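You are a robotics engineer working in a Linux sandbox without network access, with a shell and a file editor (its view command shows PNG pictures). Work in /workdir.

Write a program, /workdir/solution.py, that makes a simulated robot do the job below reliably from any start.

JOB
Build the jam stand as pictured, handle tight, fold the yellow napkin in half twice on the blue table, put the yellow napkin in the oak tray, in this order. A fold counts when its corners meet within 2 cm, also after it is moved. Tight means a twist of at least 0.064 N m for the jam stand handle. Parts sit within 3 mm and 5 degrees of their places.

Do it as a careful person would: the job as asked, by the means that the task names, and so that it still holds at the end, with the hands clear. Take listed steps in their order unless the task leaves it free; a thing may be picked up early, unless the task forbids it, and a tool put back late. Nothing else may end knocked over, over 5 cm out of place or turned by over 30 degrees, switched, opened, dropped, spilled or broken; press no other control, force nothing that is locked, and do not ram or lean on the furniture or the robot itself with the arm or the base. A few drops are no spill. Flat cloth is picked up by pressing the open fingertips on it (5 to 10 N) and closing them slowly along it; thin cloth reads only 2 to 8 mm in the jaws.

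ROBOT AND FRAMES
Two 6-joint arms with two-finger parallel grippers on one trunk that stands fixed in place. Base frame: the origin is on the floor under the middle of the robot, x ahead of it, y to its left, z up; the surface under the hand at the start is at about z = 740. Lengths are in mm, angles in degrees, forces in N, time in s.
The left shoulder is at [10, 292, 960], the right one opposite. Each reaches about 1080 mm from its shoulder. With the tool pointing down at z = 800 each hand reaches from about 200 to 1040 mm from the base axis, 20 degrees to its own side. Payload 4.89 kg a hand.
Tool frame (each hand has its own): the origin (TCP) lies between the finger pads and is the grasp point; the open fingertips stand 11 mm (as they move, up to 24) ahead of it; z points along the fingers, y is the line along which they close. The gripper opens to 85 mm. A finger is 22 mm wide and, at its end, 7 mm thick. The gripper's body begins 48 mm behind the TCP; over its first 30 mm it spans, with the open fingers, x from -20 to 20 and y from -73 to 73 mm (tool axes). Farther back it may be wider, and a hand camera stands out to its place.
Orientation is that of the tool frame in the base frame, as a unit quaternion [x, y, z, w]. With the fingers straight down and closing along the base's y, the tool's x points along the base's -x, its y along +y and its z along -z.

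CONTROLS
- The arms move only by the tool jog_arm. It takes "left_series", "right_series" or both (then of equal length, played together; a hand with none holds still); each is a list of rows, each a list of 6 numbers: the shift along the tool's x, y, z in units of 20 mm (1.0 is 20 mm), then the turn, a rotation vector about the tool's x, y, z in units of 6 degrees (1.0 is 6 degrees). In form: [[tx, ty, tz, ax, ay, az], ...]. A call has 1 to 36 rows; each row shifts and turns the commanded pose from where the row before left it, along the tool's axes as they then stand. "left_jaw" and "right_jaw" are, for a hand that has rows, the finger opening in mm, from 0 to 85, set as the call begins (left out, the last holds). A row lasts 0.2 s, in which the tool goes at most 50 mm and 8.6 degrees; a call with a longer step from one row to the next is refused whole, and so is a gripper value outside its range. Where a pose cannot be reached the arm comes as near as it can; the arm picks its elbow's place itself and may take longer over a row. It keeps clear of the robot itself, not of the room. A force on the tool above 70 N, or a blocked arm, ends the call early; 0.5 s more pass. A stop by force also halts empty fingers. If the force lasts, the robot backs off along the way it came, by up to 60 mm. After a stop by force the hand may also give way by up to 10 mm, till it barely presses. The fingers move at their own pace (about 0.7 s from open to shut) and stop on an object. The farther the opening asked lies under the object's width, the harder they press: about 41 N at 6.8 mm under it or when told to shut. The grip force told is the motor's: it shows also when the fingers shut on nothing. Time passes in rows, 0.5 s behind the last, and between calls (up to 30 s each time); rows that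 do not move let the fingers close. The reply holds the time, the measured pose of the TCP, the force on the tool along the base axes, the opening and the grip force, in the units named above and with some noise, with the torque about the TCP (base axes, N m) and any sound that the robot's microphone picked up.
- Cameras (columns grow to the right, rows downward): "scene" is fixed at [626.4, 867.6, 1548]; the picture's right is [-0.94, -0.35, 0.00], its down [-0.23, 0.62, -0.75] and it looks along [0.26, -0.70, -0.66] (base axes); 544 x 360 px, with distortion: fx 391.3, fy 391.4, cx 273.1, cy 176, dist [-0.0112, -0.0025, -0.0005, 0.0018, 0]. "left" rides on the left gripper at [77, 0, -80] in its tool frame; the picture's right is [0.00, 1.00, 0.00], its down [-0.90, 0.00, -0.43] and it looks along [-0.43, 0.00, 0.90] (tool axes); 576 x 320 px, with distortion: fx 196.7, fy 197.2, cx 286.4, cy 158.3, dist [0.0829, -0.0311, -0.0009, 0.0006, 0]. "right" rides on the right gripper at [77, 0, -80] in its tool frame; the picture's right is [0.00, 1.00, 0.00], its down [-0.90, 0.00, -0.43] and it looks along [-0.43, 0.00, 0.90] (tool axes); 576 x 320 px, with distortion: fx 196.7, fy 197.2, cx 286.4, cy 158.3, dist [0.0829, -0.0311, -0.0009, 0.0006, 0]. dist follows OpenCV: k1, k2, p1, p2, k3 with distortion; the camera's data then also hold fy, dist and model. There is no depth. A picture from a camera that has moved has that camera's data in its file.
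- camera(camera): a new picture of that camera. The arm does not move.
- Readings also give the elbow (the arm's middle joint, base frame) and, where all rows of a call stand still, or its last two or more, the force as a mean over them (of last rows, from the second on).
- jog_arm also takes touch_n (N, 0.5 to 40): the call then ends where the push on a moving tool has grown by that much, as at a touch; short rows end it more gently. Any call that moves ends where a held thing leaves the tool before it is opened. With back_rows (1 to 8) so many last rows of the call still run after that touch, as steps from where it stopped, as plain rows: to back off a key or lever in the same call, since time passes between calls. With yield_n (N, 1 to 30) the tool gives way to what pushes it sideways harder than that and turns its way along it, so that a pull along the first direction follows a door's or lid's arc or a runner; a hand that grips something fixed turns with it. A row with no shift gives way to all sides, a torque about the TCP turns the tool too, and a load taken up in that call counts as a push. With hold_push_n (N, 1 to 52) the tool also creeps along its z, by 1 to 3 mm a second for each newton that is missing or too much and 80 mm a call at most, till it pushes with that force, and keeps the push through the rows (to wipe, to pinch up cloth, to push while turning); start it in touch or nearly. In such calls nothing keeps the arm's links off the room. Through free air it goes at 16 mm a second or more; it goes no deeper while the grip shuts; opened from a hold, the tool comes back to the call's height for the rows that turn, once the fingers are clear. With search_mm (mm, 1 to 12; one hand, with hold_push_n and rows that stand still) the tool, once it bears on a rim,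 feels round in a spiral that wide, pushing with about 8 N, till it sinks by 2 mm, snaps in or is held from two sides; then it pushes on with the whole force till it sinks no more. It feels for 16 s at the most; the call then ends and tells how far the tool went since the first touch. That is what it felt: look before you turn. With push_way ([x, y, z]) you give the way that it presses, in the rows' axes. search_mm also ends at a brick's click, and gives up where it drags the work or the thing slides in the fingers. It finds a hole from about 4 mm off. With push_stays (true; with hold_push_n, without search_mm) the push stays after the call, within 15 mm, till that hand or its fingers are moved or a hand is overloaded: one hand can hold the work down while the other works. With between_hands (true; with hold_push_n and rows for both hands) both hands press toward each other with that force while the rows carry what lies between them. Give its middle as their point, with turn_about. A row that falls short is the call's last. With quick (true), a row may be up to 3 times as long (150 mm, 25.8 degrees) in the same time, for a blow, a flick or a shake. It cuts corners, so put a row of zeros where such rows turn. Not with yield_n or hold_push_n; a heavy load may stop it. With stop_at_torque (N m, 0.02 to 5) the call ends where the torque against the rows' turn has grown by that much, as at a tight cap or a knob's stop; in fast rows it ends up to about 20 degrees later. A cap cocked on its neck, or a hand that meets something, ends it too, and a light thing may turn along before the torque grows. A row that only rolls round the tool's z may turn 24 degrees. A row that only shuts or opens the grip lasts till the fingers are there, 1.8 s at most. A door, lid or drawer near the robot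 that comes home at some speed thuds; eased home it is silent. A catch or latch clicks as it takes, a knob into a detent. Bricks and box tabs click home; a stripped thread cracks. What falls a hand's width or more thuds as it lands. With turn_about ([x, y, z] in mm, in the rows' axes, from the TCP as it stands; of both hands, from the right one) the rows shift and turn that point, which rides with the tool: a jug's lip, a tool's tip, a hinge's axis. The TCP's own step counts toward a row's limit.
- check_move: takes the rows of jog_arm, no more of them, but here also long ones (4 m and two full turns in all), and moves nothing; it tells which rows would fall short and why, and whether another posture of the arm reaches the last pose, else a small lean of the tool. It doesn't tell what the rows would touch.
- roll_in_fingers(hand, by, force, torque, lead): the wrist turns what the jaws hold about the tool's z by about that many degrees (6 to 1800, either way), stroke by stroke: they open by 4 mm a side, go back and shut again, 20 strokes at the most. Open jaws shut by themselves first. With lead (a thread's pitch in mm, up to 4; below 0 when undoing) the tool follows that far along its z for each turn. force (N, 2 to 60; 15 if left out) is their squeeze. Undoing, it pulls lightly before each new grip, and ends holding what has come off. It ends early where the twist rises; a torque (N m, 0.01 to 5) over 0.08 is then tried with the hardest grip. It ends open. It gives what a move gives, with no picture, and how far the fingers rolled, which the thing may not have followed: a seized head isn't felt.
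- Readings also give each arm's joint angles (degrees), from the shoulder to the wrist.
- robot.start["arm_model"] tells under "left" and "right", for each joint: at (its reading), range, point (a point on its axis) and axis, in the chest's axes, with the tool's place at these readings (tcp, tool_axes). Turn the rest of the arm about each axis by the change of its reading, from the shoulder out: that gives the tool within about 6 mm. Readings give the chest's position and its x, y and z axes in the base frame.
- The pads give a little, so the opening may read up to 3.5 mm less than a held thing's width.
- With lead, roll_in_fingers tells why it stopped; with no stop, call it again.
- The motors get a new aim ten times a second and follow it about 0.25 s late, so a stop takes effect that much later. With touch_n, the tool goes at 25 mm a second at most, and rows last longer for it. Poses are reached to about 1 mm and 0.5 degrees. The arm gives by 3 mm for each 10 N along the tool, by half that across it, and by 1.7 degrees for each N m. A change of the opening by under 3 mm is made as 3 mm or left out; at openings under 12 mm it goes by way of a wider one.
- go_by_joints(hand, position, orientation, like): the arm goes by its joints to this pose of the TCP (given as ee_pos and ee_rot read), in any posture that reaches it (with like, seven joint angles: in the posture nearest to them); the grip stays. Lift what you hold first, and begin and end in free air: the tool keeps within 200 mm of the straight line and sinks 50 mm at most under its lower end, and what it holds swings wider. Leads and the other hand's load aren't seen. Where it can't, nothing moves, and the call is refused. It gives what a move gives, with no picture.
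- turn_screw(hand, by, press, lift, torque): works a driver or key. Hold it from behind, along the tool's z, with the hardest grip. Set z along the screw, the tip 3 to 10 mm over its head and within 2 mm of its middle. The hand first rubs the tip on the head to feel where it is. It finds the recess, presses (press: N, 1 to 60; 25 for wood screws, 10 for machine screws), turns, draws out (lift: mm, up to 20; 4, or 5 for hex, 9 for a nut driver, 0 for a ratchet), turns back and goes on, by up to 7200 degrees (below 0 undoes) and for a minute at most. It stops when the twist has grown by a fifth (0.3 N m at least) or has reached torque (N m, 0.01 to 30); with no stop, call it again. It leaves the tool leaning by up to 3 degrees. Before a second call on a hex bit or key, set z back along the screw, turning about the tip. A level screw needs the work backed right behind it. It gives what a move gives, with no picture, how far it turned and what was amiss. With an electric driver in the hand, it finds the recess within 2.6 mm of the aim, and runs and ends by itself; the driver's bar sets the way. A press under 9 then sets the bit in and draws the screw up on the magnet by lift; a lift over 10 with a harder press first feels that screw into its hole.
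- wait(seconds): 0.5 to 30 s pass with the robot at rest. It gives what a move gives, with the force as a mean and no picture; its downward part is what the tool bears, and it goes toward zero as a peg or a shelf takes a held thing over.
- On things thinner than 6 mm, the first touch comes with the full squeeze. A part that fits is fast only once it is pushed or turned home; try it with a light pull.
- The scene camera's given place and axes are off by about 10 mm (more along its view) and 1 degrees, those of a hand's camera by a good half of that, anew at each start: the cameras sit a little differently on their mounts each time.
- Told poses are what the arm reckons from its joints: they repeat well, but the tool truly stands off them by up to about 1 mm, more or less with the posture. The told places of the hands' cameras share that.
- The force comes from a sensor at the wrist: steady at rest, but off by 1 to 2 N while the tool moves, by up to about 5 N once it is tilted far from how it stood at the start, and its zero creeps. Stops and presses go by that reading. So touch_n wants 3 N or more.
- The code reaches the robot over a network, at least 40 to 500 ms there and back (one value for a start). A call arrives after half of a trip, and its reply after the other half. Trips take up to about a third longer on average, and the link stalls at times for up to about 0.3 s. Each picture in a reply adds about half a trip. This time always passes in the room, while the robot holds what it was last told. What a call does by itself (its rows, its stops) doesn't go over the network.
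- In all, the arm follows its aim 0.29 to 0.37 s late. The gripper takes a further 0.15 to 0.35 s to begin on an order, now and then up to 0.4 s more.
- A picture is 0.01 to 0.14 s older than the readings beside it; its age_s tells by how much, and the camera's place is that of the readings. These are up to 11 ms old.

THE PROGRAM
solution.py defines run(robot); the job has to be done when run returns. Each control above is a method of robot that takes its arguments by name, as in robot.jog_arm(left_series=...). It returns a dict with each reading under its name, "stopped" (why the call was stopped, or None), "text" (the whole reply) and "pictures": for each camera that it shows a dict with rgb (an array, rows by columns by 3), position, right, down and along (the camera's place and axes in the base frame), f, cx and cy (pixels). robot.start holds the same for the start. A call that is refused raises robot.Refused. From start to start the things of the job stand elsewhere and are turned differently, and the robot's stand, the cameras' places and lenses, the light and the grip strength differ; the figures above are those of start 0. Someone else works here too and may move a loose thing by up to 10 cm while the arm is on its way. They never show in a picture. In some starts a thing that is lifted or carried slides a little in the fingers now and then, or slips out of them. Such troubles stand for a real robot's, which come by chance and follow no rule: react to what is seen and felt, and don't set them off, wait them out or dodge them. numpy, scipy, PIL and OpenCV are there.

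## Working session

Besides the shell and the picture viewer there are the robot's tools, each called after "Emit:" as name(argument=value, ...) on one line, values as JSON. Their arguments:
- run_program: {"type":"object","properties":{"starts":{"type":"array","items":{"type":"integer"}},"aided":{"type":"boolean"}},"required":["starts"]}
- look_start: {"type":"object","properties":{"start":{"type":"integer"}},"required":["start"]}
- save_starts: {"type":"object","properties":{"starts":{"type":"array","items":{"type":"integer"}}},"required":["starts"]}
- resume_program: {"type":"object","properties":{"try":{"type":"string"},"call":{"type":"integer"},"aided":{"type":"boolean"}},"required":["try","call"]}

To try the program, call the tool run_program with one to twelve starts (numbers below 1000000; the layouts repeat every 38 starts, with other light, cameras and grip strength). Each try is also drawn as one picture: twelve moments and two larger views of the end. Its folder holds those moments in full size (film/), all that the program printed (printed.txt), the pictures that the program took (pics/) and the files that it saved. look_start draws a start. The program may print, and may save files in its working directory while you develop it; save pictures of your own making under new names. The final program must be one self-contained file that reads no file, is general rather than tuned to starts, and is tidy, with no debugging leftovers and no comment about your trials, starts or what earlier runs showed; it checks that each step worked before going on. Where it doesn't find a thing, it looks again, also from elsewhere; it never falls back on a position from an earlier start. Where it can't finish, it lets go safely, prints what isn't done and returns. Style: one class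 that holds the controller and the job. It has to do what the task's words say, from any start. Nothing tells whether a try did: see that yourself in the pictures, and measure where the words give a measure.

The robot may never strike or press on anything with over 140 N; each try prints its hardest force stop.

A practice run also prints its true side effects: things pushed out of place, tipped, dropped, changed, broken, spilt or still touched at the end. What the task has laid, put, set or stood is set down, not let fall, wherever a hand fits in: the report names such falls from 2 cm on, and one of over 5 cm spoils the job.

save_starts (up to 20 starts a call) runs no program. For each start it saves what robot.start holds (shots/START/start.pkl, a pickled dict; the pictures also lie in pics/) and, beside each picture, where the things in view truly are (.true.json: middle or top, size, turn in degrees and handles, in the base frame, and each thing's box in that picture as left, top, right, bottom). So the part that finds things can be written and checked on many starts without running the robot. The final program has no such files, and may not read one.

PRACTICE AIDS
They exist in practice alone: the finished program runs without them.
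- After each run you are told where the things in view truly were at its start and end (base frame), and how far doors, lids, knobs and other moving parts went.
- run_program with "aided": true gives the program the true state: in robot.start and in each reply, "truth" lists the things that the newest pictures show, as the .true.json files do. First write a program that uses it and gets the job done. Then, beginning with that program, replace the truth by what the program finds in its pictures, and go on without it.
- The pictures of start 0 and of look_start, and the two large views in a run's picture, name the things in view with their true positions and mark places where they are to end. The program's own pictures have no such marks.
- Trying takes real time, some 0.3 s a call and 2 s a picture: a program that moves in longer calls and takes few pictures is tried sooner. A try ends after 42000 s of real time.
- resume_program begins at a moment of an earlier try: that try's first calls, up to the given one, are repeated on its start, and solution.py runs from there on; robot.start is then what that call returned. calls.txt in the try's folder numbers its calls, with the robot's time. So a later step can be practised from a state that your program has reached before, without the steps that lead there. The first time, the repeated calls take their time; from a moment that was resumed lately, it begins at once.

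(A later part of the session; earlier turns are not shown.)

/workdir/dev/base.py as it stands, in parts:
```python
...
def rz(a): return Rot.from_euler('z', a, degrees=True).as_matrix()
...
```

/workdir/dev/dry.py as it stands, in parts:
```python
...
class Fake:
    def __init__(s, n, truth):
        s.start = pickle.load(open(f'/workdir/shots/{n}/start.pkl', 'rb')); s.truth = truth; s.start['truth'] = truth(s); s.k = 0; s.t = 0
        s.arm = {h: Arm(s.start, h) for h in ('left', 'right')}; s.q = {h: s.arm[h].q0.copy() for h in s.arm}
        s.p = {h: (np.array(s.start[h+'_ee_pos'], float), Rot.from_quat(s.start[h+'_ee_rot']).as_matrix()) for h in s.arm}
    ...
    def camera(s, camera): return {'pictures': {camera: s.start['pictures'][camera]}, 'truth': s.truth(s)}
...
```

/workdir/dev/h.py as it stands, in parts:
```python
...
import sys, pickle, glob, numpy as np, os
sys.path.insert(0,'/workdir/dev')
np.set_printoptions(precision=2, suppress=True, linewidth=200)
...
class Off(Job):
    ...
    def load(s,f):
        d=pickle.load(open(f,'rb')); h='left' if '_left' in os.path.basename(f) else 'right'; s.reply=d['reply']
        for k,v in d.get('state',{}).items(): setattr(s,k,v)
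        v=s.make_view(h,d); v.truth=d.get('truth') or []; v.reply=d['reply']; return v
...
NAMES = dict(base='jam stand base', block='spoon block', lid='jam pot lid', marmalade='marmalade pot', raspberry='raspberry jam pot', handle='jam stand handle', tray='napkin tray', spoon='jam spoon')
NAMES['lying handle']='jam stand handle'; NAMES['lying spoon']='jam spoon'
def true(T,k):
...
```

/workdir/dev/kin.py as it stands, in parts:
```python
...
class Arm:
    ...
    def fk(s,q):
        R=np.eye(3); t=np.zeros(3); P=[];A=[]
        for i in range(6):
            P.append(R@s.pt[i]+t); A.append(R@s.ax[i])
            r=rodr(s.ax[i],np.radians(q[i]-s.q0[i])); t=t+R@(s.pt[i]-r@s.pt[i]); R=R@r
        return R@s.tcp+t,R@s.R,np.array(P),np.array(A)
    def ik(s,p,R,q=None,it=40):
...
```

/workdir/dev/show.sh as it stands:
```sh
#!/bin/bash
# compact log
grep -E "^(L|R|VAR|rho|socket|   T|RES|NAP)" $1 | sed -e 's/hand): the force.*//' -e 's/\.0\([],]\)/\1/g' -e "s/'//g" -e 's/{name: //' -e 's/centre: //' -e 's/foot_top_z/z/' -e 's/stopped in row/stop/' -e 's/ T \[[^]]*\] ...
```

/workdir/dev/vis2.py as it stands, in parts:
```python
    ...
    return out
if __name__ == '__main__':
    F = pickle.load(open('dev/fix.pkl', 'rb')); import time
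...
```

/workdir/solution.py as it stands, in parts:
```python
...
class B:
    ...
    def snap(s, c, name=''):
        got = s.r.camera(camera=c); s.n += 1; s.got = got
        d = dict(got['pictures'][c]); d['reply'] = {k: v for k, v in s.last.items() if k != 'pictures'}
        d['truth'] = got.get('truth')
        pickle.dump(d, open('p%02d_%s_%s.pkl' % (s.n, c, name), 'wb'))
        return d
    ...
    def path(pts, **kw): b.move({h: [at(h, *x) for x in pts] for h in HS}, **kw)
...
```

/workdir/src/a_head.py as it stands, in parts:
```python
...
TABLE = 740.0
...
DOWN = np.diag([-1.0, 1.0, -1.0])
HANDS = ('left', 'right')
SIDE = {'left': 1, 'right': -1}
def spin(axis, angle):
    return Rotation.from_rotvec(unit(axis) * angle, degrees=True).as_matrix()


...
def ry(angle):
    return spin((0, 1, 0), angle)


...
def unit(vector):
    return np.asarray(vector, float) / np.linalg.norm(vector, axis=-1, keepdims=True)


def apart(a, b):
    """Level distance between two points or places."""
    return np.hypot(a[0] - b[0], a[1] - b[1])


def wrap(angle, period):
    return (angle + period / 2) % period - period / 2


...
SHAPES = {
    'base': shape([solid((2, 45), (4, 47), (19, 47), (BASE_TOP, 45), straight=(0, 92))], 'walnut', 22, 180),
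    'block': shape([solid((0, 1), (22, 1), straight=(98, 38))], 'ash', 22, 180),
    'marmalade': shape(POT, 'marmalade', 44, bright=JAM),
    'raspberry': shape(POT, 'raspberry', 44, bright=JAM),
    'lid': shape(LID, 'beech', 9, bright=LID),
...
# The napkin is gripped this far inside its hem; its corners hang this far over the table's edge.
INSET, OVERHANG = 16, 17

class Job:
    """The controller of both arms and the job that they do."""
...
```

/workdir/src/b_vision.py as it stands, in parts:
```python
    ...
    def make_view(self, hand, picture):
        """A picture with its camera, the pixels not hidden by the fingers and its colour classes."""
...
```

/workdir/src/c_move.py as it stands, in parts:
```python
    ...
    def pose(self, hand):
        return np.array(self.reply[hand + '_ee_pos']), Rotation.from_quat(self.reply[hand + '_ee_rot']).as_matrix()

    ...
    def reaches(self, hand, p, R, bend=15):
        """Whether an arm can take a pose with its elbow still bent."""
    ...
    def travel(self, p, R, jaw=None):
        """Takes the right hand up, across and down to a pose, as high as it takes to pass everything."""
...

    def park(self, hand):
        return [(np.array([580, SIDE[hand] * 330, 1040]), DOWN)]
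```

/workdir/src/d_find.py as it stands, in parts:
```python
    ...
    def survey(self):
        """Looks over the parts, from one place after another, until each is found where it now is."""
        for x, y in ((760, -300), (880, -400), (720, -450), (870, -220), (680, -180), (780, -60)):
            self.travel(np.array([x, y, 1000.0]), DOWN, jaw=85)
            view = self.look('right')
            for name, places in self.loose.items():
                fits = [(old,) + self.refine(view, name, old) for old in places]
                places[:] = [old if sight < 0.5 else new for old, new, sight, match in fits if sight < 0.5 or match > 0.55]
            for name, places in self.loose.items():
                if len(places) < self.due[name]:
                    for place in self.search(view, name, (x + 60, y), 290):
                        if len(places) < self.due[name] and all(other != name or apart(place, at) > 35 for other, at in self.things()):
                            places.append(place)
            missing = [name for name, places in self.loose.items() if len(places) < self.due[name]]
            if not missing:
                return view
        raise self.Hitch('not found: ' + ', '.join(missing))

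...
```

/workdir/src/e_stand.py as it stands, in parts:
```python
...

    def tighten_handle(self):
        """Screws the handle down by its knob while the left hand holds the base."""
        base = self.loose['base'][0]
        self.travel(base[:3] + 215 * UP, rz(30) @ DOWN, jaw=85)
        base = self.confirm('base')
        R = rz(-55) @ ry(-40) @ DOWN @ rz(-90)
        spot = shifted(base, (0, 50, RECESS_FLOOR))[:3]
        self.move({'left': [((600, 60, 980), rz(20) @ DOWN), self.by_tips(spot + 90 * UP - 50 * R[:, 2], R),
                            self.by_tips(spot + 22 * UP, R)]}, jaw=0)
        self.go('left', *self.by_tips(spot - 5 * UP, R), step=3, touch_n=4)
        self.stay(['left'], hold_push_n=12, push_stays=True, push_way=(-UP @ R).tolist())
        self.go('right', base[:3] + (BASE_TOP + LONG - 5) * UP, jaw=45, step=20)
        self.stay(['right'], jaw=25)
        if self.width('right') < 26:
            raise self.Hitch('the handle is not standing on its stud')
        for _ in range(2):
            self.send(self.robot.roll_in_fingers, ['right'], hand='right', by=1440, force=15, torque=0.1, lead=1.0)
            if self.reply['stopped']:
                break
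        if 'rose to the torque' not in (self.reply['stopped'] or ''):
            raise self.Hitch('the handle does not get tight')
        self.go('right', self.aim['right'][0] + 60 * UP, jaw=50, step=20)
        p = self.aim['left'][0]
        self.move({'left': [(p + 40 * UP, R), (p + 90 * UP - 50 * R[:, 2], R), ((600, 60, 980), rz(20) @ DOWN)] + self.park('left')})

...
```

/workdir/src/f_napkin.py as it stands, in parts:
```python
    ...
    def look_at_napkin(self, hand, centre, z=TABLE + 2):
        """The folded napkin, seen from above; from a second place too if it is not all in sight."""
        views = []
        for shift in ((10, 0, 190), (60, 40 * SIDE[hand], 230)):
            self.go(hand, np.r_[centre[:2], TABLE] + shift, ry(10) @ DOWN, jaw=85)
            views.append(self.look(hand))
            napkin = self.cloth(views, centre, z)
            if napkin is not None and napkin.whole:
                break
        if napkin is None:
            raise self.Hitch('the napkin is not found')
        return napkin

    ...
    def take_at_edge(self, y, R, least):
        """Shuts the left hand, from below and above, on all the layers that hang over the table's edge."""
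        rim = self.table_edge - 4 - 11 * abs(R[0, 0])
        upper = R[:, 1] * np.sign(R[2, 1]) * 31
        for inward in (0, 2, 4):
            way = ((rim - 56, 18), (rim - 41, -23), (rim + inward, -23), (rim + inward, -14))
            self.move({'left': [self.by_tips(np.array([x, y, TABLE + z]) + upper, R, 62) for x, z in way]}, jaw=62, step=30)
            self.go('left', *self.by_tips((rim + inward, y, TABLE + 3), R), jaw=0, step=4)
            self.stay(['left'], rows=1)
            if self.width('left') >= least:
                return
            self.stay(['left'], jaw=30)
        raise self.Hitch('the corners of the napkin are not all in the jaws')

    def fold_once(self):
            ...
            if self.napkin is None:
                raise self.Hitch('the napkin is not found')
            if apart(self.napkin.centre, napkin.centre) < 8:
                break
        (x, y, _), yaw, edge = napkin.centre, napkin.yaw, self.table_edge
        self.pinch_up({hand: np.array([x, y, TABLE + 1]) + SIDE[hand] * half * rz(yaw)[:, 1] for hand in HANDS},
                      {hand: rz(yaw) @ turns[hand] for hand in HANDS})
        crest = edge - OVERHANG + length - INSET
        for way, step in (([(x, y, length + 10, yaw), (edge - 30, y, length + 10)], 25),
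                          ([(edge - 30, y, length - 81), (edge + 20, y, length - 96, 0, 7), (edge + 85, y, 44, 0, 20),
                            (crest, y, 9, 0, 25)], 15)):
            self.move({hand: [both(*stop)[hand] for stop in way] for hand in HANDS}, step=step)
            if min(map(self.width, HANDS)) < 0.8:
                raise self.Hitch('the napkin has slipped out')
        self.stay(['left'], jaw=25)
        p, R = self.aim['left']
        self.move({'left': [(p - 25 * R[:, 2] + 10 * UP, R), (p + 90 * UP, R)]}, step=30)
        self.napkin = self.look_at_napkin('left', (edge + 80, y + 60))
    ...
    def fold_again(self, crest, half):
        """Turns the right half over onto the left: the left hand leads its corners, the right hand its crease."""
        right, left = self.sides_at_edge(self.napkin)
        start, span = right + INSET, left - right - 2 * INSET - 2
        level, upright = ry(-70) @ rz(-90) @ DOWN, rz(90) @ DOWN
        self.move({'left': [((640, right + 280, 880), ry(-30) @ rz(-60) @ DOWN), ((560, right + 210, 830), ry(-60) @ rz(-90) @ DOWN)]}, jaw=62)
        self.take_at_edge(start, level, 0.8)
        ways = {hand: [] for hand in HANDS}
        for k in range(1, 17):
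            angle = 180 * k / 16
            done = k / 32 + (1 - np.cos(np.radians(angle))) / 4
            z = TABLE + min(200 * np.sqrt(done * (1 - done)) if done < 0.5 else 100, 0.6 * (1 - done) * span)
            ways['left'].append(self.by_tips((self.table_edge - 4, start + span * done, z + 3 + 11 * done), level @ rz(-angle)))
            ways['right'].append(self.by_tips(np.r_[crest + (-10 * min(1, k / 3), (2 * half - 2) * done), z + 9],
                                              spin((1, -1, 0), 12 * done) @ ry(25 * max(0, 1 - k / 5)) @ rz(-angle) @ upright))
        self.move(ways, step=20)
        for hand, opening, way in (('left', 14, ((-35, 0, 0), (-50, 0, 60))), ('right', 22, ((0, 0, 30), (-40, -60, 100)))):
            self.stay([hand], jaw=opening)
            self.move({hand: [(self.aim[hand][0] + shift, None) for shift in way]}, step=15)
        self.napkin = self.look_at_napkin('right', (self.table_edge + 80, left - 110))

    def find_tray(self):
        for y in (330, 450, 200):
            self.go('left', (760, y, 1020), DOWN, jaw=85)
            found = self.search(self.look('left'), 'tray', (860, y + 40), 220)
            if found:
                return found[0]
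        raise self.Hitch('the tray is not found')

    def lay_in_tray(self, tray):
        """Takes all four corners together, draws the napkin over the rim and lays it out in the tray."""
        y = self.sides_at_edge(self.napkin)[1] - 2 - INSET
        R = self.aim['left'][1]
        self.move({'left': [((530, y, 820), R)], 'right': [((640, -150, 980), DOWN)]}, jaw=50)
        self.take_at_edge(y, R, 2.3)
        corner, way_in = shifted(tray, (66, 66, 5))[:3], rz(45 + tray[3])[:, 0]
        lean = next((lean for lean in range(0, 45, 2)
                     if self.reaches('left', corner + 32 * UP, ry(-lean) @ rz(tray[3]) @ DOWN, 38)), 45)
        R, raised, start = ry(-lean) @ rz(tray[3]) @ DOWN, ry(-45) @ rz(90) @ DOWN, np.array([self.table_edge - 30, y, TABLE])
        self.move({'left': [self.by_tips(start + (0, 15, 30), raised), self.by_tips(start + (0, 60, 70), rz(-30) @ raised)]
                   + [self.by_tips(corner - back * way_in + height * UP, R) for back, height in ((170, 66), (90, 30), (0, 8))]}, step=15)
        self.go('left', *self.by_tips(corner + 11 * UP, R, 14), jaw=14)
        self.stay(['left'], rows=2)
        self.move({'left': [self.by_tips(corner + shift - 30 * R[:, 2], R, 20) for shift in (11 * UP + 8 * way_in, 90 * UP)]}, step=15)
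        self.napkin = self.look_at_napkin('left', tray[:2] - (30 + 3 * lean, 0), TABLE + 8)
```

```bash
cd /workdir; python - <<'EOF'
import re
def sub(f,a,b,n=1):
    s=open(f).read(); assert s.count(a)>=1,(f,a); open(f,'w').write(s.replace(a,b) if n==0 else s.replace(a,b,n))
sub('src/a_head.py','INSET, OVERHANG = 16, 17','INSET, OVERHANG = 15, 14')
sub('src/c_move.py','''    def park(self, hand):''','''    def overlook(self, hand, point, distance):
        """A pose whose camera has a point in the middle of the part of its picture that the fingers leave free."""
        for lean in range(-8, 40, 4):
            R = ry(-lean) @ DOWN
            p = np.asarray(point[:3], float) - R @ (CAMERA + distance * ry(-8)[:, 2])
            if self.reaches(hand, p, R, 25):
                break
        return p, R

    def park(self, hand):''')
sub('src/a_head.py',"HANDS = ('left', 'right')","CAMERA = np.array([77.0, 0.0, -80.0])\nHANDS = ('left', 'right')")
sub('src/d_find.py','''        for x, y in ((760, -300), (880, -400), (720, -450), (870, -220), (680, -180), (780, -60)):
            self.travel(np.array([x, y, 1000.0]), DOWN, jaw=85)''','''        for x, y in ((780, -340), (900, -430), (720, -480), (900, -220), (680, -200), (780, -60)):
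            self.travel(*self.overlook('right', (x, y, TABLE), 360), jaw=85)''')
sub('src/d_find.py',"(x + 60, y), 290)","(x + 40, y), 290)")
sub('src/f_napkin.py','''        for shift in ((10, 0, 190), (60, 40 * SIDE[hand], 230)):
            self.go(hand, np.r_[centre[:2], TABLE] + shift, ry(10) @ DOWN, jaw=85)''','''        for shift, distance in (((0, 0, 0), 300), ((60, 40 * SIDE[hand], 0), 330)):
            self.go(hand, *self.overlook(hand, np.r_[centre[:2], TABLE] + shift, distance), jaw=85)''')
sub('src/f_napkin.py',"rim = self.table_edge - 4 - 11","rim = self.table_edge - 1 - 11")
sub('src/f_napkin.py',"(self.table_edge - 4, start","(self.table_edge - 1, start")
sub('src/f_napkin.py',"""(edge - 30, y, length + 10)], 25),
                          ([(edge - 30, y, length - 81), (edge + 20, y, length - 96, 0, 7), (edge + 85, y, 44, 0, 20),""","""(edge - 27, y, length + 10)], 25),
                          ([(edge - 27, y, length - 81), (edge + 23, y, length - 96, 0, 7), (edge + 88, y, 44, 0, 20),""")
sub('src/f_napkin.py',"np.array([self.table_edge - 30, y, TABLE])","np.array([self.table_edge - 27, y, TABLE])")
sub('src/f_napkin.py','''        for y in (330, 450, 200):
            self.go('left', (760, y, 1020), DOWN, jaw=85)
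            found = self.search(self.look('left'), 'tray', (860, y + 40), 220)''','''        for x, y in ((850, 400), (950, 400), (750, 450), (850, 250)):
            self.go('left', *self.overlook('left', (x, y, TABLE), 420), jaw=85)
            found = self.search(self.look('left'), 'tray', (x, y), 200)''')
sub('src/f_napkin.py',"tray[:2] - (30 + 3 * lean, 0), TABLE + 8)","tray, TABLE + 8)")
EOF
cat > dev/probe.py <<'EOF'


# ======== development probe ========
import pickle, traceback, sys, copy
np.set_printoptions(precision=1, suppress=True, linewidth=220)
LOG = open('log.txt', 'w', buffering=1)
def log(*a): print(*a, file=LOG)
NAMES = dict(base='jam stand base', block='spoon block', lid='jam pot lid', marmalade='marmalade pot', raspberry='raspberry jam pot', handle='jam stand handle', tray='napkin tray', spoon='jam spoon')
NAMES['lying handle'] = 'jam stand handle'; NAMES['lying spoon'] = 'jam spoon'
def callers():
    f, out = sys._getframe(2), []
    while f:
        if f.f_code.co_name not in ('send', 'jog', 'move', 'go', 'stay', 'persist', 'do', 'run', 'build_stand', '<listcomp>', 'look') and isinstance(f.f_locals.get('self'), Job): out.append(f.f_code.co_name)
        f = f.f_back
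    out = [x for i, x in enumerate(out) if i == 0 or x != out[i-1]]
    return '<'.join(out[:3])
class Probe(Job):
    n = 0; truth = []; calls = 0
    def send(self, control, hands, **a):
        self.calls += 1
        try: Job.send(self, control, hands, **a)
        except self.Hitch as e: self.calls -= 1; log('REFUSED', callers(), e); raise
        l = self.reply
        extra = [x for x in l['text'].split('\n') if not x.startswith(('left_', 'right_', 'chest', 'time_s', 'left joints', 'right joints', 'stopped'))]
        for h in hands:
            log(self.calls, h[0].upper(), l['time_s'], callers(), l[h+'_ee_pos'], 'F', l.get(h+'_mean force', l[h+'_force']), 'w', l[h+'_width'], l[h+'_gripper_force'], (l['stopped'] or '').replace('\n', ' ')[:110], extra or '')
    def look(self, hand):
        got = self.robot.camera(camera=hand); self.calls += 1; self.truth = got.get('truth') or []
        d = dict(got['pictures'][hand]); d['reply'] = {k: v for k, v in self.reply.items() if k != 'pictures'}; d['truth'] = self.truth
        view = self.make_view(hand, got['pictures'][hand])
        d['state'] = copy.deepcopy({k: getattr(self, k) for k in ('mounting', 'blue', 'loose', 'riders', 'due', 'held', 'table_edge')})
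        pickle.dump(d, open('p%03d_%s_%s.pkl' % (self.calls, hand, callers().replace('<', '-')), 'wb'))
        log(self.calls, 'LOOK', hand, callers())
        for t in self.truth:
            if t['name'] == 'yellow napkin' and self.table_edge:
                c = np.array(t['own_corners']); log('   NAP spread %.0f' % max(np.linalg.norm(a-b) for a in c for b in c), 'AD %.0f BC %.0f' % (np.linalg.norm(c[0]-c[3]), np.linalg.norm(c[1]-c[2])), c.astype(int).tolist(), t['top_z'])
        return view
    def true(self, name, place):
        T = [t for t in self.truth if t['name'] == NAMES[name]]
        if not T: return ''
        t = min(T, key=lambda t: apart(t.get('centre', t.get('top')), place))
        return 'off %s yaw %.1f z %s tilt %s' % (place[:2] - t.get('centre', t.get('top'))[:2], wrap(place[3] - t['yaw'] - 90, 90 if name == 'tray' else 180), t.get('foot_top_z'), t.get('tilt'))
    def refine(self, view, name, guess, **o):
        r = Job.refine(self, view, name, guess, **o)
        if sys._getframe(1).f_code.co_name != 'search' and 'survey' not in callers().split('<')[0]: log('   FIT', name, r[0], 'moved', r[0] - guess, 'sight %.2f match %.2f' % r[1:], self.true(name, r[0]))
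        return r
    def survey(self, *a):
        v = Job.survey(self, *a)
        for n, ps in self.loose.items():
            for p in ps: log('   AT', n, p, self.true(n, p))
        return v
    def cloth(self, *a, **k):
        r = Job.cloth(self, *a, **k); log('   CLOTH', r and (r.centre, round(r.yaw, 1), r.size, r.whole)); return r
    def solve_mounting(self, *a):
        r = Job.solve_mounting(self, *a); log('   MOUNT', r); return r
    def touch_down(self, *a, **k):
        r = Job.touch_down(self, *a, **k); log('   TOUCH %.1f' % r); return r
    def recover(self):
        log('HITCH', repr(sys.exc_info()[1])); Job.recover(self)
def run(robot):
    j = Probe(robot)
    try: j.do()
    except Exception: log('FAILED', traceback.format_exc()); print(traceback.format_exc()[-600:])
    log('END', j.reply['time_s'])
EOF
cat > dev/build.sh <<'EOF'
#!/bin/bash
cd /workdir
if [ "$1" = final ]; then cat src/*.py > solution.py; else cat src/[a-y]_*.py dev/probe.py > solution.py; fi
python -m py_compile solution.py && wc -l solution.py
EOF
chmod +x dev/build.sh; dev/build.sh
cat > dev/dry2.py <<'EOF'
"""kinematic dry run with vision replaced by a simple world"""
import sys, os, pickle, json, glob, traceback, numpy as np
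sys.path.insert(0,'/workdir/dev')
exec(open('/workdir/dev/h.py').read())
from kin import Arm
Rot=Rotation
def truth(n):
    T={}
    for f in sorted(glob.glob(f'/workdir/shots/{n}/pics/*.true.json')):
        d=json.load(open(f)); d=d if isinstance(d,list) else d['things']
        for t in d: T[t['name'],str(t.get('centre',t.get('top')))]=t
    return list(T.values())
class Fake:
    class Refused(Exception): pass
    def __init__(s,n):
        s.start=pickle.load(open(f'/workdir/shots/{n}/start.pkl','rb')); s.k=0; s.t=0; s.n=n
        s.arm={h:Arm(s.start,h) for h in HANDS}; s.q={h:s.arm[h].q0.copy() for h in s.arm}; s.w={h:85 for h in HANDS}
        s.p={h:(np.array(s.start[h+'_ee_pos'],float),Rot.from_quat(s.start[h+'_ee_rot']).as_matrix()) for h in s.arm}
    def reply(s,stop=None):
        d={k:v for k,v in s.start.items() if k!='pictures'}; d.update(stopped=stop,text='',time_s=round(s.t,1))
        for h in s.arm: d[h+'_ee_pos']=s.p[h][0].tolist(); d[h+'_ee_rot']=Rot.from_matrix(s.p[h][1]).as_quat().tolist(); d[h+'_width']=s.w[h]
        return d
    def roll_in_fingers(s,**a): s.t+=95; s.w['right']=36; return s.reply('the twist at the wrist rose to the torque asked for')
    def jog_arm(s,**a):
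        json.dumps(a); s.k+=1; n=max(len(a.get(h+'_series',[])) for h in s.arm); s.t+=.2*n+.8; bad={}; near=1e9
        f,names=sys._getframe(),[]
        while f: names.append(f.f_code.co_name); (f.f_code.co_name=='grip' and s.__dict__.update(gw=f.f_locals['width'])); f=f.f_back
        for h in HANDS:
            if h+'_jaw' in a:
                s.w[h]=a[h+'_jaw']
                if 'grip' in names: s.w[h]=s.gw
                elif a[h+'_jaw']==0: s.w[h]=2.6
                elif a[h+'_jaw']==25 and 'tighten_handle' in names: s.w[h]=28
        for i in range(n):
            W={}
            for h in s.arm:
                if h+'_series' in a:
                    r=np.array(a[h+'_series'][i]); assert np.linalg.norm(r[:3])<2.5 and np.linalg.norm(r[3:])<8.6/6
                    p,R=s.p[h]; s.p[h]=p+R@r[:3]*20,R@Rot.from_rotvec(r[3:]*6,degrees=True).as_matrix()
                    q,ok=s.arm[h].ik(*s.p[h],s.q[h]); lim=(q<s.arm[h].lim[:,0])|(q>s.arm[h].lim[:,1]); jump=np.abs(q-s.q[h]).max(); s.q[h]=q
                    if not ok or lim.any() or q[2]<6 or jump>28: bad.setdefault(h,(i,n,ok,lim.any(),s.p[h][0].round(),q.round(),round(jump)))
                x,R,P,A=s.arm[h].fk(s.q[h]); W[h]=np.vstack([np.linspace(P[j],P[j+1],6) for j in range(2,5)]+[np.linspace(P[5],x-90*R[:,2],5)])
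                low=W[h][W[h][:,0]>560][:,2].min(initial=1e9)
                if low<800: bad.setdefault(h+'low',(i,round(low)))
            near=min(near,np.linalg.norm(W['left'][:,None]-W['right'][None],axis=2).min())
        if bad or near<150: print(s.n,'call',s.k,'<'.join(x for x in names[1:-3] if x not in('send','jog','move','go','persist')),bad,'near',round(near))
        return s.reply()
class Dry(Job):
    def world(s,T,shift=(0,0)):
        s.W={n:true(T,n) for n in list(s.due)+['tray']}
        for n in s.W:
            for p in s.W[n]: p[2]=740; p[3]=wrap(p[3],SHAPES[n].period or 360)
        for p in s.W['lying handle']:
            if np.sin(np.radians(p[3]))>0: p[3]=wrap(p[3]+180,360)
        s.W['base'][0][:2]+=shift; s.stage=0
    def look(s,h): s.robot.t+=.3; return None
    def solve_mounting(s,*a): return np.zeros(6)
    def find_table_edge(s,v): return 602
    def cloth(s,views,centre,z=742):
        return SimpleNamespace(centre=np.array([835,25,742.]),yaw=7,size=np.array([357,347.]),whole=True,points=None)
    def sides_at_edge(s,n):
        s.stage+=1; return (-150,200) if s.stage==1 else (25,200)
    def refine(s,view,name,guess,**o): return np.array(guess),1,1
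    def search(s,view,name,centre,reach): return [p.copy() for p in s.W[name]]
    def grip(s,name,foot,axes,width,source):
        Job.grip(s,name,foot,axes,width,source)
        if source!='block': s.W[source]=[p for p in s.W[source] if apart(p,s.pose('right')[0])>35]
    def touch_down(s,p,R,above,below): Job.touch_down(s,p,R,above,0); return 0
    def go(s,h,p,R=None,**o):
        if o.get('touch_n')==4 and h=='right': p=p-4*R[:,2]
        return Job.go(s,h,p,R,**o)
    def recover(s): traceback.print_exc(); raise SystemExit
if __name__=='__main__':
    for n in map(int,sys.argv[1:]):
        f=Fake(n); j=Dry(f); j.world(truth(n),eval(os.environ.get('SH','(0,0)')))
        if not all(j.W[k] for k in j.W if j.due.get(k,1)): print(n,'incomplete truth'); continue
        try: j.do()
        except SystemExit: pass
        print(n,'time',round(f.t),'calls',f.k)
EOF
time python dev/dry2.py 0 1 2
```

```text
1083 solution.py
0 time 435 calls 125
1 incomplete truth
2 time 24 calls 8Traceback (most recent call last):
  File "job", line 771, in persist
  File "job", line 786, in stand_handle
  File "job", line 669, in take_lying
  File "job", line 667, in plan
Job.Hitch: the handle is out of reach

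real	0m7.404s
user	0m7.376s
sys	0m0.205s
```

```bash
cd /workdir; sed -n 1,60p dev/jam6.py; grep -h rho runs/009_start*/log.txt; cat > /tmp/t6.py <<'EOF'
exec(open('/workdir/dev/dry2.py').read().split("if __name__")[0])
for n in range(38):
    f=Fake(n); j=Dry(f); T=truth(n)
    H=true(T,'lying handle')
    if not H: print(n,'no handle', [k for k in j.due if j.due[k]>len(true(T,k))]); continue
    place=H[0]
    if np.sin(np.radians(place[3]))>0: place[3]=wrap(place[3]+180,360)
    along = rz(place[3]) @ ry(-3.4)[:, 0]; out=[]
    for pitch in (78,72,66):
      for roll in sorted(range(-44, 45, 2), key=abs):
        down = spin(along, roll) @ unit(along * along[2] - UP)
        axes = np.c_[down, np.cross(along, down), along]
        R, grip = axes @ ry(-pitch) @ DOWN, place[:3] + 11.3 * UP + 12 * along
        if j.reaches('right', grip - 20 * R[:, 2], R, 12): out.append((roll,R[:,2].round(2))); break
      else: out.append(None)
    print(n,place,out, [k for k in j.due if j.due[k]>len(true(T,k))])
EOF
python /tmp/t6.py
```

```text
def things(b, name):
    return b.thing(name) or [t for t in b.r.start['truth'] if t['name'] == name]
def tell(b, *names):
    for t in b.got.get('truth') or []:
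        if any(n in t['name'] for n in names): log('   T', {k: v for k, v in t.items() if k not in ('box', 'size')})
def jam(b, var):
    phi, hold, lead = var; log('VAR', var); H = 'right'; arm = Arm(b.r.start, H)
    b.move({'right': [([720, -300, 960], DOWN)], 'left': [([830, 140, 960], ry(-35) @ DOWN)]})
    b.snap('left', 'card'); b.snap(H, 'over'); tell(b, 'jam', 'pot')
    base = things(b, 'jam stand base')[0]; bc = np.array(base['centre']); by = base['yaw'] + 90; bx, bl = rz(by)[:, 0], rz(by)[:, 1]
    pots = [things(b, n)[0] for n in ('marmalade pot', 'raspberry jam pot')]; lids = things(b, 'jam pot lid'); spoons = things(b, 'jam spoon')
    h = things(b, 'jam stand handle')[0]; c = np.array(h['centre']); a = rz(h['yaw'] + 90) @ [np.cos(.058), 0, np.sin(.058)]; u = -a
    g = c + 10*a; f = np.radians(phi); W = 20
    for rho in range(0, 45):
        o = np.cross(u, UP); o *= np.sign(o[0])/np.linalg.norm(o); dn = np.cross(u, o); dn *= -np.sign(dn[2]); r = np.radians(rho)
        z0 = dn*np.cos(r) + o*np.sin(r); z = np.cos(f)*z0 + np.sin(f)*u; x = np.cos(f)*u - np.sin(f)*z0; R = np.c_[x, np.cross(z, x), z]
        q, ok = arm.ik(g - 18*z, R, np.array([10, 40, 40, 100, 90, -80.]))
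        if ok and q[2] > 12: break
    low = 11*abs(R[2, 0]) + (W/2 + 7)*abs(R[2, 1]); d = (g[2] - 741 - low)/-z[2]; p = g + (d - 24)*z; log('rho', rho, 'depth', d, q)
    b.move({H: [(p - 90*z + 40*UP, R)]}, jaw=85); b.snap(H, 'handle')
    b.move({H: [(p - 40*z, R)]}, jaw=85); b.snap(H, 'handle')
    b.move({H: [(p - 6*z, R)]}, jaw=W, step=15)
    b.move({H: [(p + 5*z, R)]}, step=3, touch_n=4, tag='touch')
    b.still(H, 3, jaw=0, tag='grip'); p, R = b.pose(H); b.snap(H, 'held'); tell(b, 'handle')
    sock = R.T @ (c - 58*a - p); ax = R.T @ a; log('socket', sock, ax)
    b.go(H, p + 30*UP - 10*z, R, step=10)
    Rf = rz(5) @ ry(-(90 - phi)) @ DOWN; log(Rf @ ax)
    top = np.r_[bc[:2], 771]; pf = top - Rf @ sock
    b.move({H: [(p + 130*UP - [120, 0, 0], R), (pf + 90*UP, Rf), (pf + 12*UP, Rf)]}, step=30, hold=2)
    b.snap(H, 'above'); tell(b, 'handle', 'base')
    b.go(H, pf + 3*UP, Rf, step=10)
    way = [float(v) for v in Rf.T @ -UP]
    if hold == 1: b.still(H, 3, hold_push_n=8, search_mm=4, push_way=way, tag='search')
    else: b.go(H, pf - 14*UP, Rf, step=2, touch_n=5, tag='down')
    b.snap(H, 'set'); tell(b, 'handle', 'base')
    b.still(H, 4, jaw=30, tag='open'); b.snap(H, 'free'); tell(b, 'handle', 'base')
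    p = b.cmd[H][0]; b.move({H: [(p - 50*Rf[:, 2], Rf)]}, step=20); b.still(H, 3, jaw=85); b.snap(H, 'back'); tell(b, 'handle', 'base')
    b.move({H: [(p - 50*Rf[:, 2] + 90*UP, Rf), (top + 170*UP, DOWN)]}); b.snap(H, 'top'); tell(b, 'handle', 'base')
    h = things(b, 'jam stand handle')[0]
    if h['tilt'] < 15:
        if hold:
            Rl = rz(-50) @ ry(-45) @ DOWN; Rl = Rl @ rz(180); pt = np.r_[bc[:2], 760] + 62*bl
            b.move({'left': [([600, 50, 950], rz(-100) @ DOWN), (pt + 120*UP - 40*Rl[:, 2], Rl), (pt + 10*UP - 24*Rl[:, 2], Rl)]}, jaw=0)
            b.go('left', pt - 25*UP - 24*Rl[:, 2], step=3, touch_n=4, tag='touch')
            b.still('left', 3, hold_push_n=12, push_stays=True, push_way=[float(v) for v in Rl.T @ -UP], tag='stay')
        k = np.r_[bc[:2], h['foot_top_z'][1] - 8]
        b.go(H, k, DOWN, jaw=45, step=20)
        for i in range(3):
            b.last = b.r.roll_in_fingers(hand=H, by=1800 if i else 360, force=15, torque=0.1, lead=lead); b.say(H, 'roll'); log(b.last['text'][-400:])
            b.cmd[H] = b.aim(H); b.snap(H, 'rolled'); tell(b, 'handle', 'base')
            if b.last['stopped']: break
        b.move({H: [(b.cmd[H][0] + 80*UP, None), (top + 190*UP, DOWN)]}, jaw=50)
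        if hold: b.move({'left': [(b.cmd['left'][0] + 100*UP + [-30, 60, 0], None), ([600, 100, 950], rz(-100) @ DOWN)]})
    b.still(H, 3, jaw=85); b.snap(H, 'built'); tell(b, 'handle', 'base')
    base = things(b, 'jam stand base')[0]; bc = np.array(base['centre']); by = base['yaw'] + 90; bx, bl = rz(by)[:, 0], rz(by)[:, 1]
    def carry(src, zs, R, W, grip, dst, zd, Rd, open_, name, search=4):
        b.move({H: [(np.r_[b.cmd[H][0][:2], 930], None), (np.r_[src[:2], 930], R)]}, jaw=85); b.snap(H, name)
        b.move({H: [(np.r_[src[:2], zs + 45], R), (np.r_[src[:2], zs], R)]}, jaw=W, step=25)
        b.still(H, 3, jaw=grip, tag='grip')
        zc = 945 if name == 'spoon' else 900
rho 18 depth 4.390638993597356 [  0.3  82.5  14.1 112.4  79.2  75.7]
rho 0 depth 7.748897252154646 [-1.2 75.  24.7 97.9 73.4 83.6]
rho 28 depth 2.720030485451336 [  0.2  84.8  14.3 125.4  80.3  73.5]
rho 27 depth -0.3240238058381026 [  2.8  86.5  13.5 132.4  90.   57.7]
rho 25 depth 1.6280115852988795 [   1.7   84.3   14.9  125.    80.9 -265.3]
0 [1033. -222.  740.  -76.] [(18, array([ 0.26,  0.22, -0.94])), (20, array([ 0.25,  0.33, -0.91])), (22, array([ 0.25,  0.43, -0.87]))] []
1 [1040. -272.  740.  -54.] [(28, array([ 0.28,  0.4 , -0.87])), (34, array([ 0.28,  0.52, -0.81])), (40, array([ 0.26,  0.64, -0.72]))] ['block']
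2 [1080. -227.  740.  -52.] [None, None, None] []
3 [1019. -276.  740.  254.] [(8, array([ 0.17,  0.11, -0.98])), (6, array([ 0.17,  0.22, -0.96])), (4, array([ 0.16,  0.32, -0.93]))] []
4 [ 955. -234.  740.  -79.] [(0, array([-0.03,  0.15, -0.99])), (0, array([-0.05,  0.25, -0.97])), (0, array([-0.07,  0.35, -0.94]))] []
5 [1002. -214.  740.  -49.] [(20, array([ 0.15,  0.33, -0.93])), (24, array([ 0.12,  0.45, -0.89])), (32, array([ 0.13,  0.59, -0.8 ]))] []
6 [ 978. -275.  740.  -73.] [(4, array([ 0.02,  0.16, -0.99])), (6, array([ 0.02,  0.27, -0.96])), (8, array([ 0.02,  0.37, -0.93]))] []
7 [1006. -234.  740.  267.] [(8, array([ 0.14,  0.14, -0.98])), (8, array([ 0.15,  0.25, -0.96])), (6, array([ 0.11,  0.35, -0.93]))] []
8 [ 963. -209.  740.  268.] [(0, array([ 0.01,  0.15, -0.99])), (0, array([ 0.01,  0.25, -0.97])), (0, array([ 0.01,  0.35, -0.94]))] []
9 [ 999. -230.  740.  254.] [(4, array([ 0.11,  0.13, -0.99])), (2, array([ 0.1 ,  0.23, -0.97])), (0, array([ 0.1 ,  0.34, -0.94]))] ['block']
10 [ 980. -304.  740.  262.] [(0, array([ 0.02,  0.15, -0.99])), (0, array([ 0.04,  0.25, -0.97])), (0, array([ 0.05,  0.35, -0.94]))] []
11 [ 952. -220.  740.  -85.] [(0, array([-0.01,  0.15, -0.99])), (0, array([-0.02,  0.25, -0.97])), (0, array([-0.03,  0.35, -0.94]))] []
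12 [1005. -213.  740.  -84.] [(10, array([ 0.15,  0.17, -0.97])), (10, array([ 0.14,  0.27, -0.95])), (10, array([ 0.12,  0.37, -0.92]))] []
13 [1024. -253.  740.  264.] [(12, array([ 0.22,  0.13, -0.97])), (10, array([ 0.19,  0.23, -0.95])), (10, array([ 0.19,  0.33, -0.92]))] []
14 [1070. -228.  740.  -73.] [(30, array([ 0.42,  0.29, -0.86])), (32, array([ 0.41,  0.4 , -0.82])), (36, array([ 0.41,  0.5 , -0.76]))] ['block']
15 [1001. -247.  740.  -54.] [(16, array([ 0.13,  0.28, -0.95])), (20, array([ 0.11,  0.4 , -0.91])), (26, array([ 0.11,  0.52, -0.84]))] []
16 [1022. -272.  740.  -75.] [(14, array([ 0.19,  0.21, -0.96])), (16, array([ 0.19,  0.31, -0.93])), (18, array([ 0.18,  0.42, -0.89]))] []
17 [1007. -294.  740.  250.] [(4, array([ 0.12,  0.12, -0.99])), (2, array([ 0.12,  0.23, -0.97])), (0, array([ 0.12,  0.33, -0.94]))] []
18 [1001. -264.  740.  -80.] [(8, array([ 0.11,  0.17, -0.98])), (10, array([ 0.12,  0.28, -0.95])), (10, array([ 0.09,  0.37, -0.92]))] []
19 [1000. -255.  740.  -79.] [(8, array([ 0.1 ,  0.17, -0.98])), (10, array([ 0.11,  0.28, -0.95])), (10, array([ 0.09,  0.38, -0.92]))] []
20 [ 999. -288.  740.  251.] [(2, array([ 0.08,  0.13, -0.99])), (0, array([ 0.08,  0.24, -0.97])), (0, array([ 0.11,  0.33, -0.94]))] []
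21 [ 999. -300.  740.  -62.] [(12, array([ 0.11,  0.23, -0.97])), (16, array([ 0.11,  0.35, -0.93])), (20, array([ 0.11,  0.46, -0.88]))] ['block']
22 [1013. -258.  740.  -67.] [(14, array([ 0.16,  0.23, -0.96])), (18, array([ 0.17,  0.35, -0.92])), (20, array([ 0.15,  0.45, -0.88]))] []
23 [1011. -234.  740.  -83.] [(12, array([ 0.18,  0.17, -0.97])), (12, array([ 0.17,  0.28, -0.95])), (12, array([ 0.15,  0.37, -0.92]))] ['block']
24 [1067. -205.  740.  265.] [(26, array([ 0.44,  0.12, -0.89])), (24, array([ 0.41,  0.22, -0.89])), (24, array([ 0.4 ,  0.32, -0.86]))] ['block']
25 [1042. -276.  740.  265.] [(16, array([ 0.28,  0.13, -0.95])), (14, array([ 0.25,  0.23, -0.94])), (14, array([ 0.25,  0.33, -0.91]))] []
26 [ 986. -272.  740.  -77.] [(6, array([ 0.07,  0.17, -0.98])), (6, array([ 0.04,  0.27, -0.96])), (8, array([ 0.04,  0.37, -0.93]))] []
27 [ 979. -317.  740.  -58.] [(8, array([ 0.04,  0.2 , -0.98])), (12, array([ 0.03,  0.32, -0.95])), (16, array([ 0.03,  0.43, -0.9 ]))] ['block']
28 [1017. -272.  740.  -81.] [(12, array([ 0.18,  0.18, -0.97])), (12, array([ 0.16,  0.28, -0.95])), (14, array([ 0.16,  0.38, -0.91]))] []
29 [1039. -230.  740.  251.] [(14, array([ 0.27,  0.07, -0.96])), (12, array([ 0.27,  0.18, -0.95])), (8, array([ 0.23,  0.29, -0.93]))] []
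30 [1028. -241.  740.  -61.] [(22, array([ 0.25,  0.31, -0.92])), (24, array([ 0.21,  0.41, -0.89])), (30, array([ 0.23,  0.54, -0.81]))] ['block']
31 [1032. -249.  740.  242.] [(12, array([ 0.25,  0.04, -0.97])), (6, array([ 0.21,  0.18, -0.96])), (2, array([ 0.19,  0.3 , -0.94]))] []
32 [ 967. -279.  740.  -64.] [(4, array([-0.  ,  0.16, -0.99])), (6, array([-0.02,  0.27, -0.96])), (10, array([-0.01,  0.39, -0.92]))] []
33 [1044. -214.  740.  -69.] [(24, array([ 0.32,  0.29, -0.9 ])), (26, array([ 0.3 ,  0.39, -0.87])), (30, array([ 0.3 ,  0.5 , -0.81]))] []
34 [1027. -271.  740.  -76.] [(16, array([ 0.22,  0.21, -0.95])), (18, array([ 0.22,  0.32, -0.92])), (18, array([ 0.19,  0.41, -0.89]))] []
35 [ 963. -286.  740.  -67.] [(2, array([-0.03,  0.15, -0.99])), (4, array([-0.04,  0.26, -0.97])), (8, array([-0.02,  0.37, -0.93]))] []
36 [1023. -217.  740.  -69.] [(18, array([ 0.23,  0.25, -0.94])), (20, array([ 0.21,  0.36, -0.91])), (22, array([ 0.19,  0.45, -0.87]))] []
37 [ 989. -311.  740.  258.] [(0, array([ 0.03,  0.15, -0.99])), (0, array([ 0.05,  0.25, -0.97])), (0, array([ 0.07,  0.34, -0.94]))] ['block']
```

```bash
cd /workdir; grep -h VAR runs/009_start{0,24,11,14,2}/log.txt; dev/show.sh runs/009_start2/log.txt 170 | sed -n 8,45p; sed -i 's/for pitch in (78,72,66)/for pitch in (78,82,85,90,100,110)/; s/out.append((roll,R\[:,2\].round(2)))/out.append(roll)/' /tmp/t6.py; python /tmp/t6.py | awk '{print}' | grep -E "^(0|1|2|5|14|24|30|33) "
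```

```text
VAR (10, 1, 1.0)
VAR (15, 0, 1.0)
VAR (20, 2, 1.25)
VAR (5, 1, 1.0)
VAR (-15, 1, 1.0)
   T jam pot lid, [891, -385, 754], yaw: -96, tilt: 0, z: [740, 769]}
   T jam spoon, [757, -424, 804], yaw: -90, tilt: 0, z: [746, 862]}
   T jam spoon, [809, -424, 804], yaw: -90, tilt: 0, z: [746, 862]}
   T handle, [1080, -227, 751], yaw: -142, tilt: 87, z: [728, 774]}
rho 27 depth -0.3240238058381026 [  2.8  86.5  13.5 132.4  90.   57.7]
R  err [-0.9 -0.1  0.5] 0.3 t 6.2 [1024, -238.1, 888.6] F [0.3, 0.2, -0.5] w 85.2 0.0  
R  err [-0.3 -0.3  0. ] 0.3 t 8.1 [1051.4, -236.9, 805.9] F [0.2, -0.1, -0.4] w 85.2 0.1  
R  err [-0.4  0.1 -0.3] 0.3 t 11.2 [1069.5, -235.6, 776.9] F [-0.2, 0.4, 0.1] w 19.6 0.0  
R touch err [-0.4 -0.3  2.4] 0.3 t 12.8 [1075.4, -235.7, 770.3] F [-0.8, -0.5, 2.3] w 19.6 0.1  
R grip err [-0.6 -0.   1.3] 0.3 t 14.6 [1075.2, -235.4, 769.2] F [-0.08, 0.2, 1.91] w 9.6 43.7  
   T handle, [1080, -227, 752], yaw: -138, tilt: 87, z: [728, 775]}
socket [65.8  0.1  3.2] [-1.  -0.   0.3]
R  err [-0.1  0.1  0.8] 0.2 t 16.8 [1069.7, -235.6, 808.4] F [0.5, 0.1, -1.2] w 9.6 44.1  
R  err [27.3  4.4 77.1] 8.5 t 20.8 [687.1, -271.3, 922.8] F [2.9, 1.1, -0.5] w 9.6 43.9  [right hand out of reach, approached as far as the arm can: row 16 (row 16: joint
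   T handle, [706, -270, 916], yaw: -68, tilt: 8, z: [856, 976]}
R  err [28.9  4.7 83.8] 8.5 t 22.2 [687.9, -271.1, 920.5] F [2.4, 1.3, -0.1] w 9.6 43.9  [right hand out of reach, approached as far as the arm can: row 1 (row 1: joint 4
R search err [-0.5  0.9 -5.7] 0.6 t 35.0 [687.4, -270.2, 914.8] F [2.32, 0.91, -0.16] w 9.6 43.8  [right hand out of reach, approached as far as the arm can: row 3 (row 3
   T handle, [706, -269, 908], yaw: -68, tilt: 9, z: [848, 968]}
R open err [0. 0. 0.] 0.6 t 37.5 [687.4, -270.2, 914.8] F [2.38, 0.94, 0.43] w 29.6 0.0  
   T handle, [783, -257, 751], yaw: -99, tilt: 87, z: [728, 774]}
R  err [48.1  4.2 12.9] 8.8 t 38.9 [687.4, -270.2, 914.8] F [2.2, 1.2, 0.2] w 29.6 0.0  [right hand out of reach, approached as far as the arm can: row 1 (row 1: joint 4 
R  err [0.5 0.3 0. ] 0.0 t 41.0 [687.9, -269.9, 914.8] F [2.25, 1.02, 0.42] w 85.2 0.0  
R  err [  6.1   3.9 -16.7] 98.5 t 42.4 [685.1, -270.1, 924.3] F [2.3, 1.2, 0.1] w 85.2 0.1  [right hand out of reach, approached as far as the arm can: row 1 (row 1: join
R  err [ 0.1  0.  -0.3] 0.2 t 44.2 [685.2, -270.1, 924] F [2.25, 1.15, 0.04] w 85.2 0.1  
R  err [-0.5  0.6  0.3] 0.2 t 48.8 [788.5, -223.4, 930.3] F [-0.4, 0, 0.1] w 85.2 0.2  
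R  err [-0.7  0.3  0. ] 0.1 t 51.2 [788.3, -223.7, 797] F [0.1, 0.3, 0.4] w 72.0 0.2  
R grip err [-0.7  0.3  0.2] 0.2 t 53.2 [788.3, -223.7, 797.2] F [-0.02, 0.07, 0.56] w 55.6 43.5  
R  err [-0.8 -0.1  0.5] 0.1 t 56.6 [673.6, -221.3, 821.5] F [0.32, 0.12, -2] w 55.6 43.5  
   T marmalade pot, [674, -222, 794], yaw: -117, tilt: 0, z: [764, 824]}
   T raspberry jam pot, [794, -317, 770], yaw: -100, tilt: 0, z: [740, 800]}
R search err [ -0.2  -0.9 -13.1] 0.5 t 75.4 [674.1, -221.6, 810] F [-0.1, 0.88, 5.81] w 55.6 43.6  [went: [0.5, 0, -0.1]]
R open err [-0.   0.6  2. ] 0.4 t 78.0 [674.1, -221.5, 809.9] F [0.16, 0.16, -0.05] w 68.0 0.1  
   T marmalade pot, [674, -222, 783], yaw: -117, tilt: 0, z: [753, 813]}
R  err [-0.6 -0.6 -0.5] 0.2 t 79.6 [673.5, -222.7, 857.4] F [0.6, -0.1, -0.6] w 68.0 0.0  
R  err [-59.6  45.   -1.2] 90.7 t 83.2 [733.4, -272, 928.8] F [-0.2, 0.2, 0] w 85.2 0.1  [right hand out of reach, approached as far as the arm can: row 14 (row 14: joint
R  err [-59.1  44.3 132. ] 90.8 t 85.2 [733.9, -272.7, 929] F [0.1, 0.4, 0] w 72.0 0.0  [right hand out of reach, approached as far as the arm can: row 1 (row 1: joint 6 
R grip err [ 0.   0.  -0.9] 0.0 t 87.0 [733.9, -272.7, 928.1] F [0.18, 0.05, 0.13] w 45.2 0.0  
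R  err [ 50.7  53.  106.9] 90.8 t 88.0 [734.3, -273.8, 927.9] F [0.1, -0.1, 0.2] w 45.2 0.0  [right hand out of reach, approached as far as the arm can: row 1 (row 1: joi
0 [1033. -222.  740.  -76.] [18, 18, 18, 18, 18, 20] []
1 [1040. -272.  740.  -54.] [28, 24, 22, 20, 14, 10] ['block']
2 [1080. -227.  740.  -52.] [None, 44, 40, 36, 30, 26] []
5 [1002. -214.  740.  -49.] [20, 16, 14, 12, 6, 2] []
14 [1070. -228.  740.  -73.] [30, 28, 28, 28, 28, 30] ['block']
24 [1067. -205.  740.  265.] [26, 26, 28, 30, 36, None] ['block']
30 [1028. -241.  740.  -61.] [22, 20, 18, 16, 14, 12] ['block']
33 [1044. -214.  740.  -69.] [24, 22, 22, 22, 20, 20] []
```

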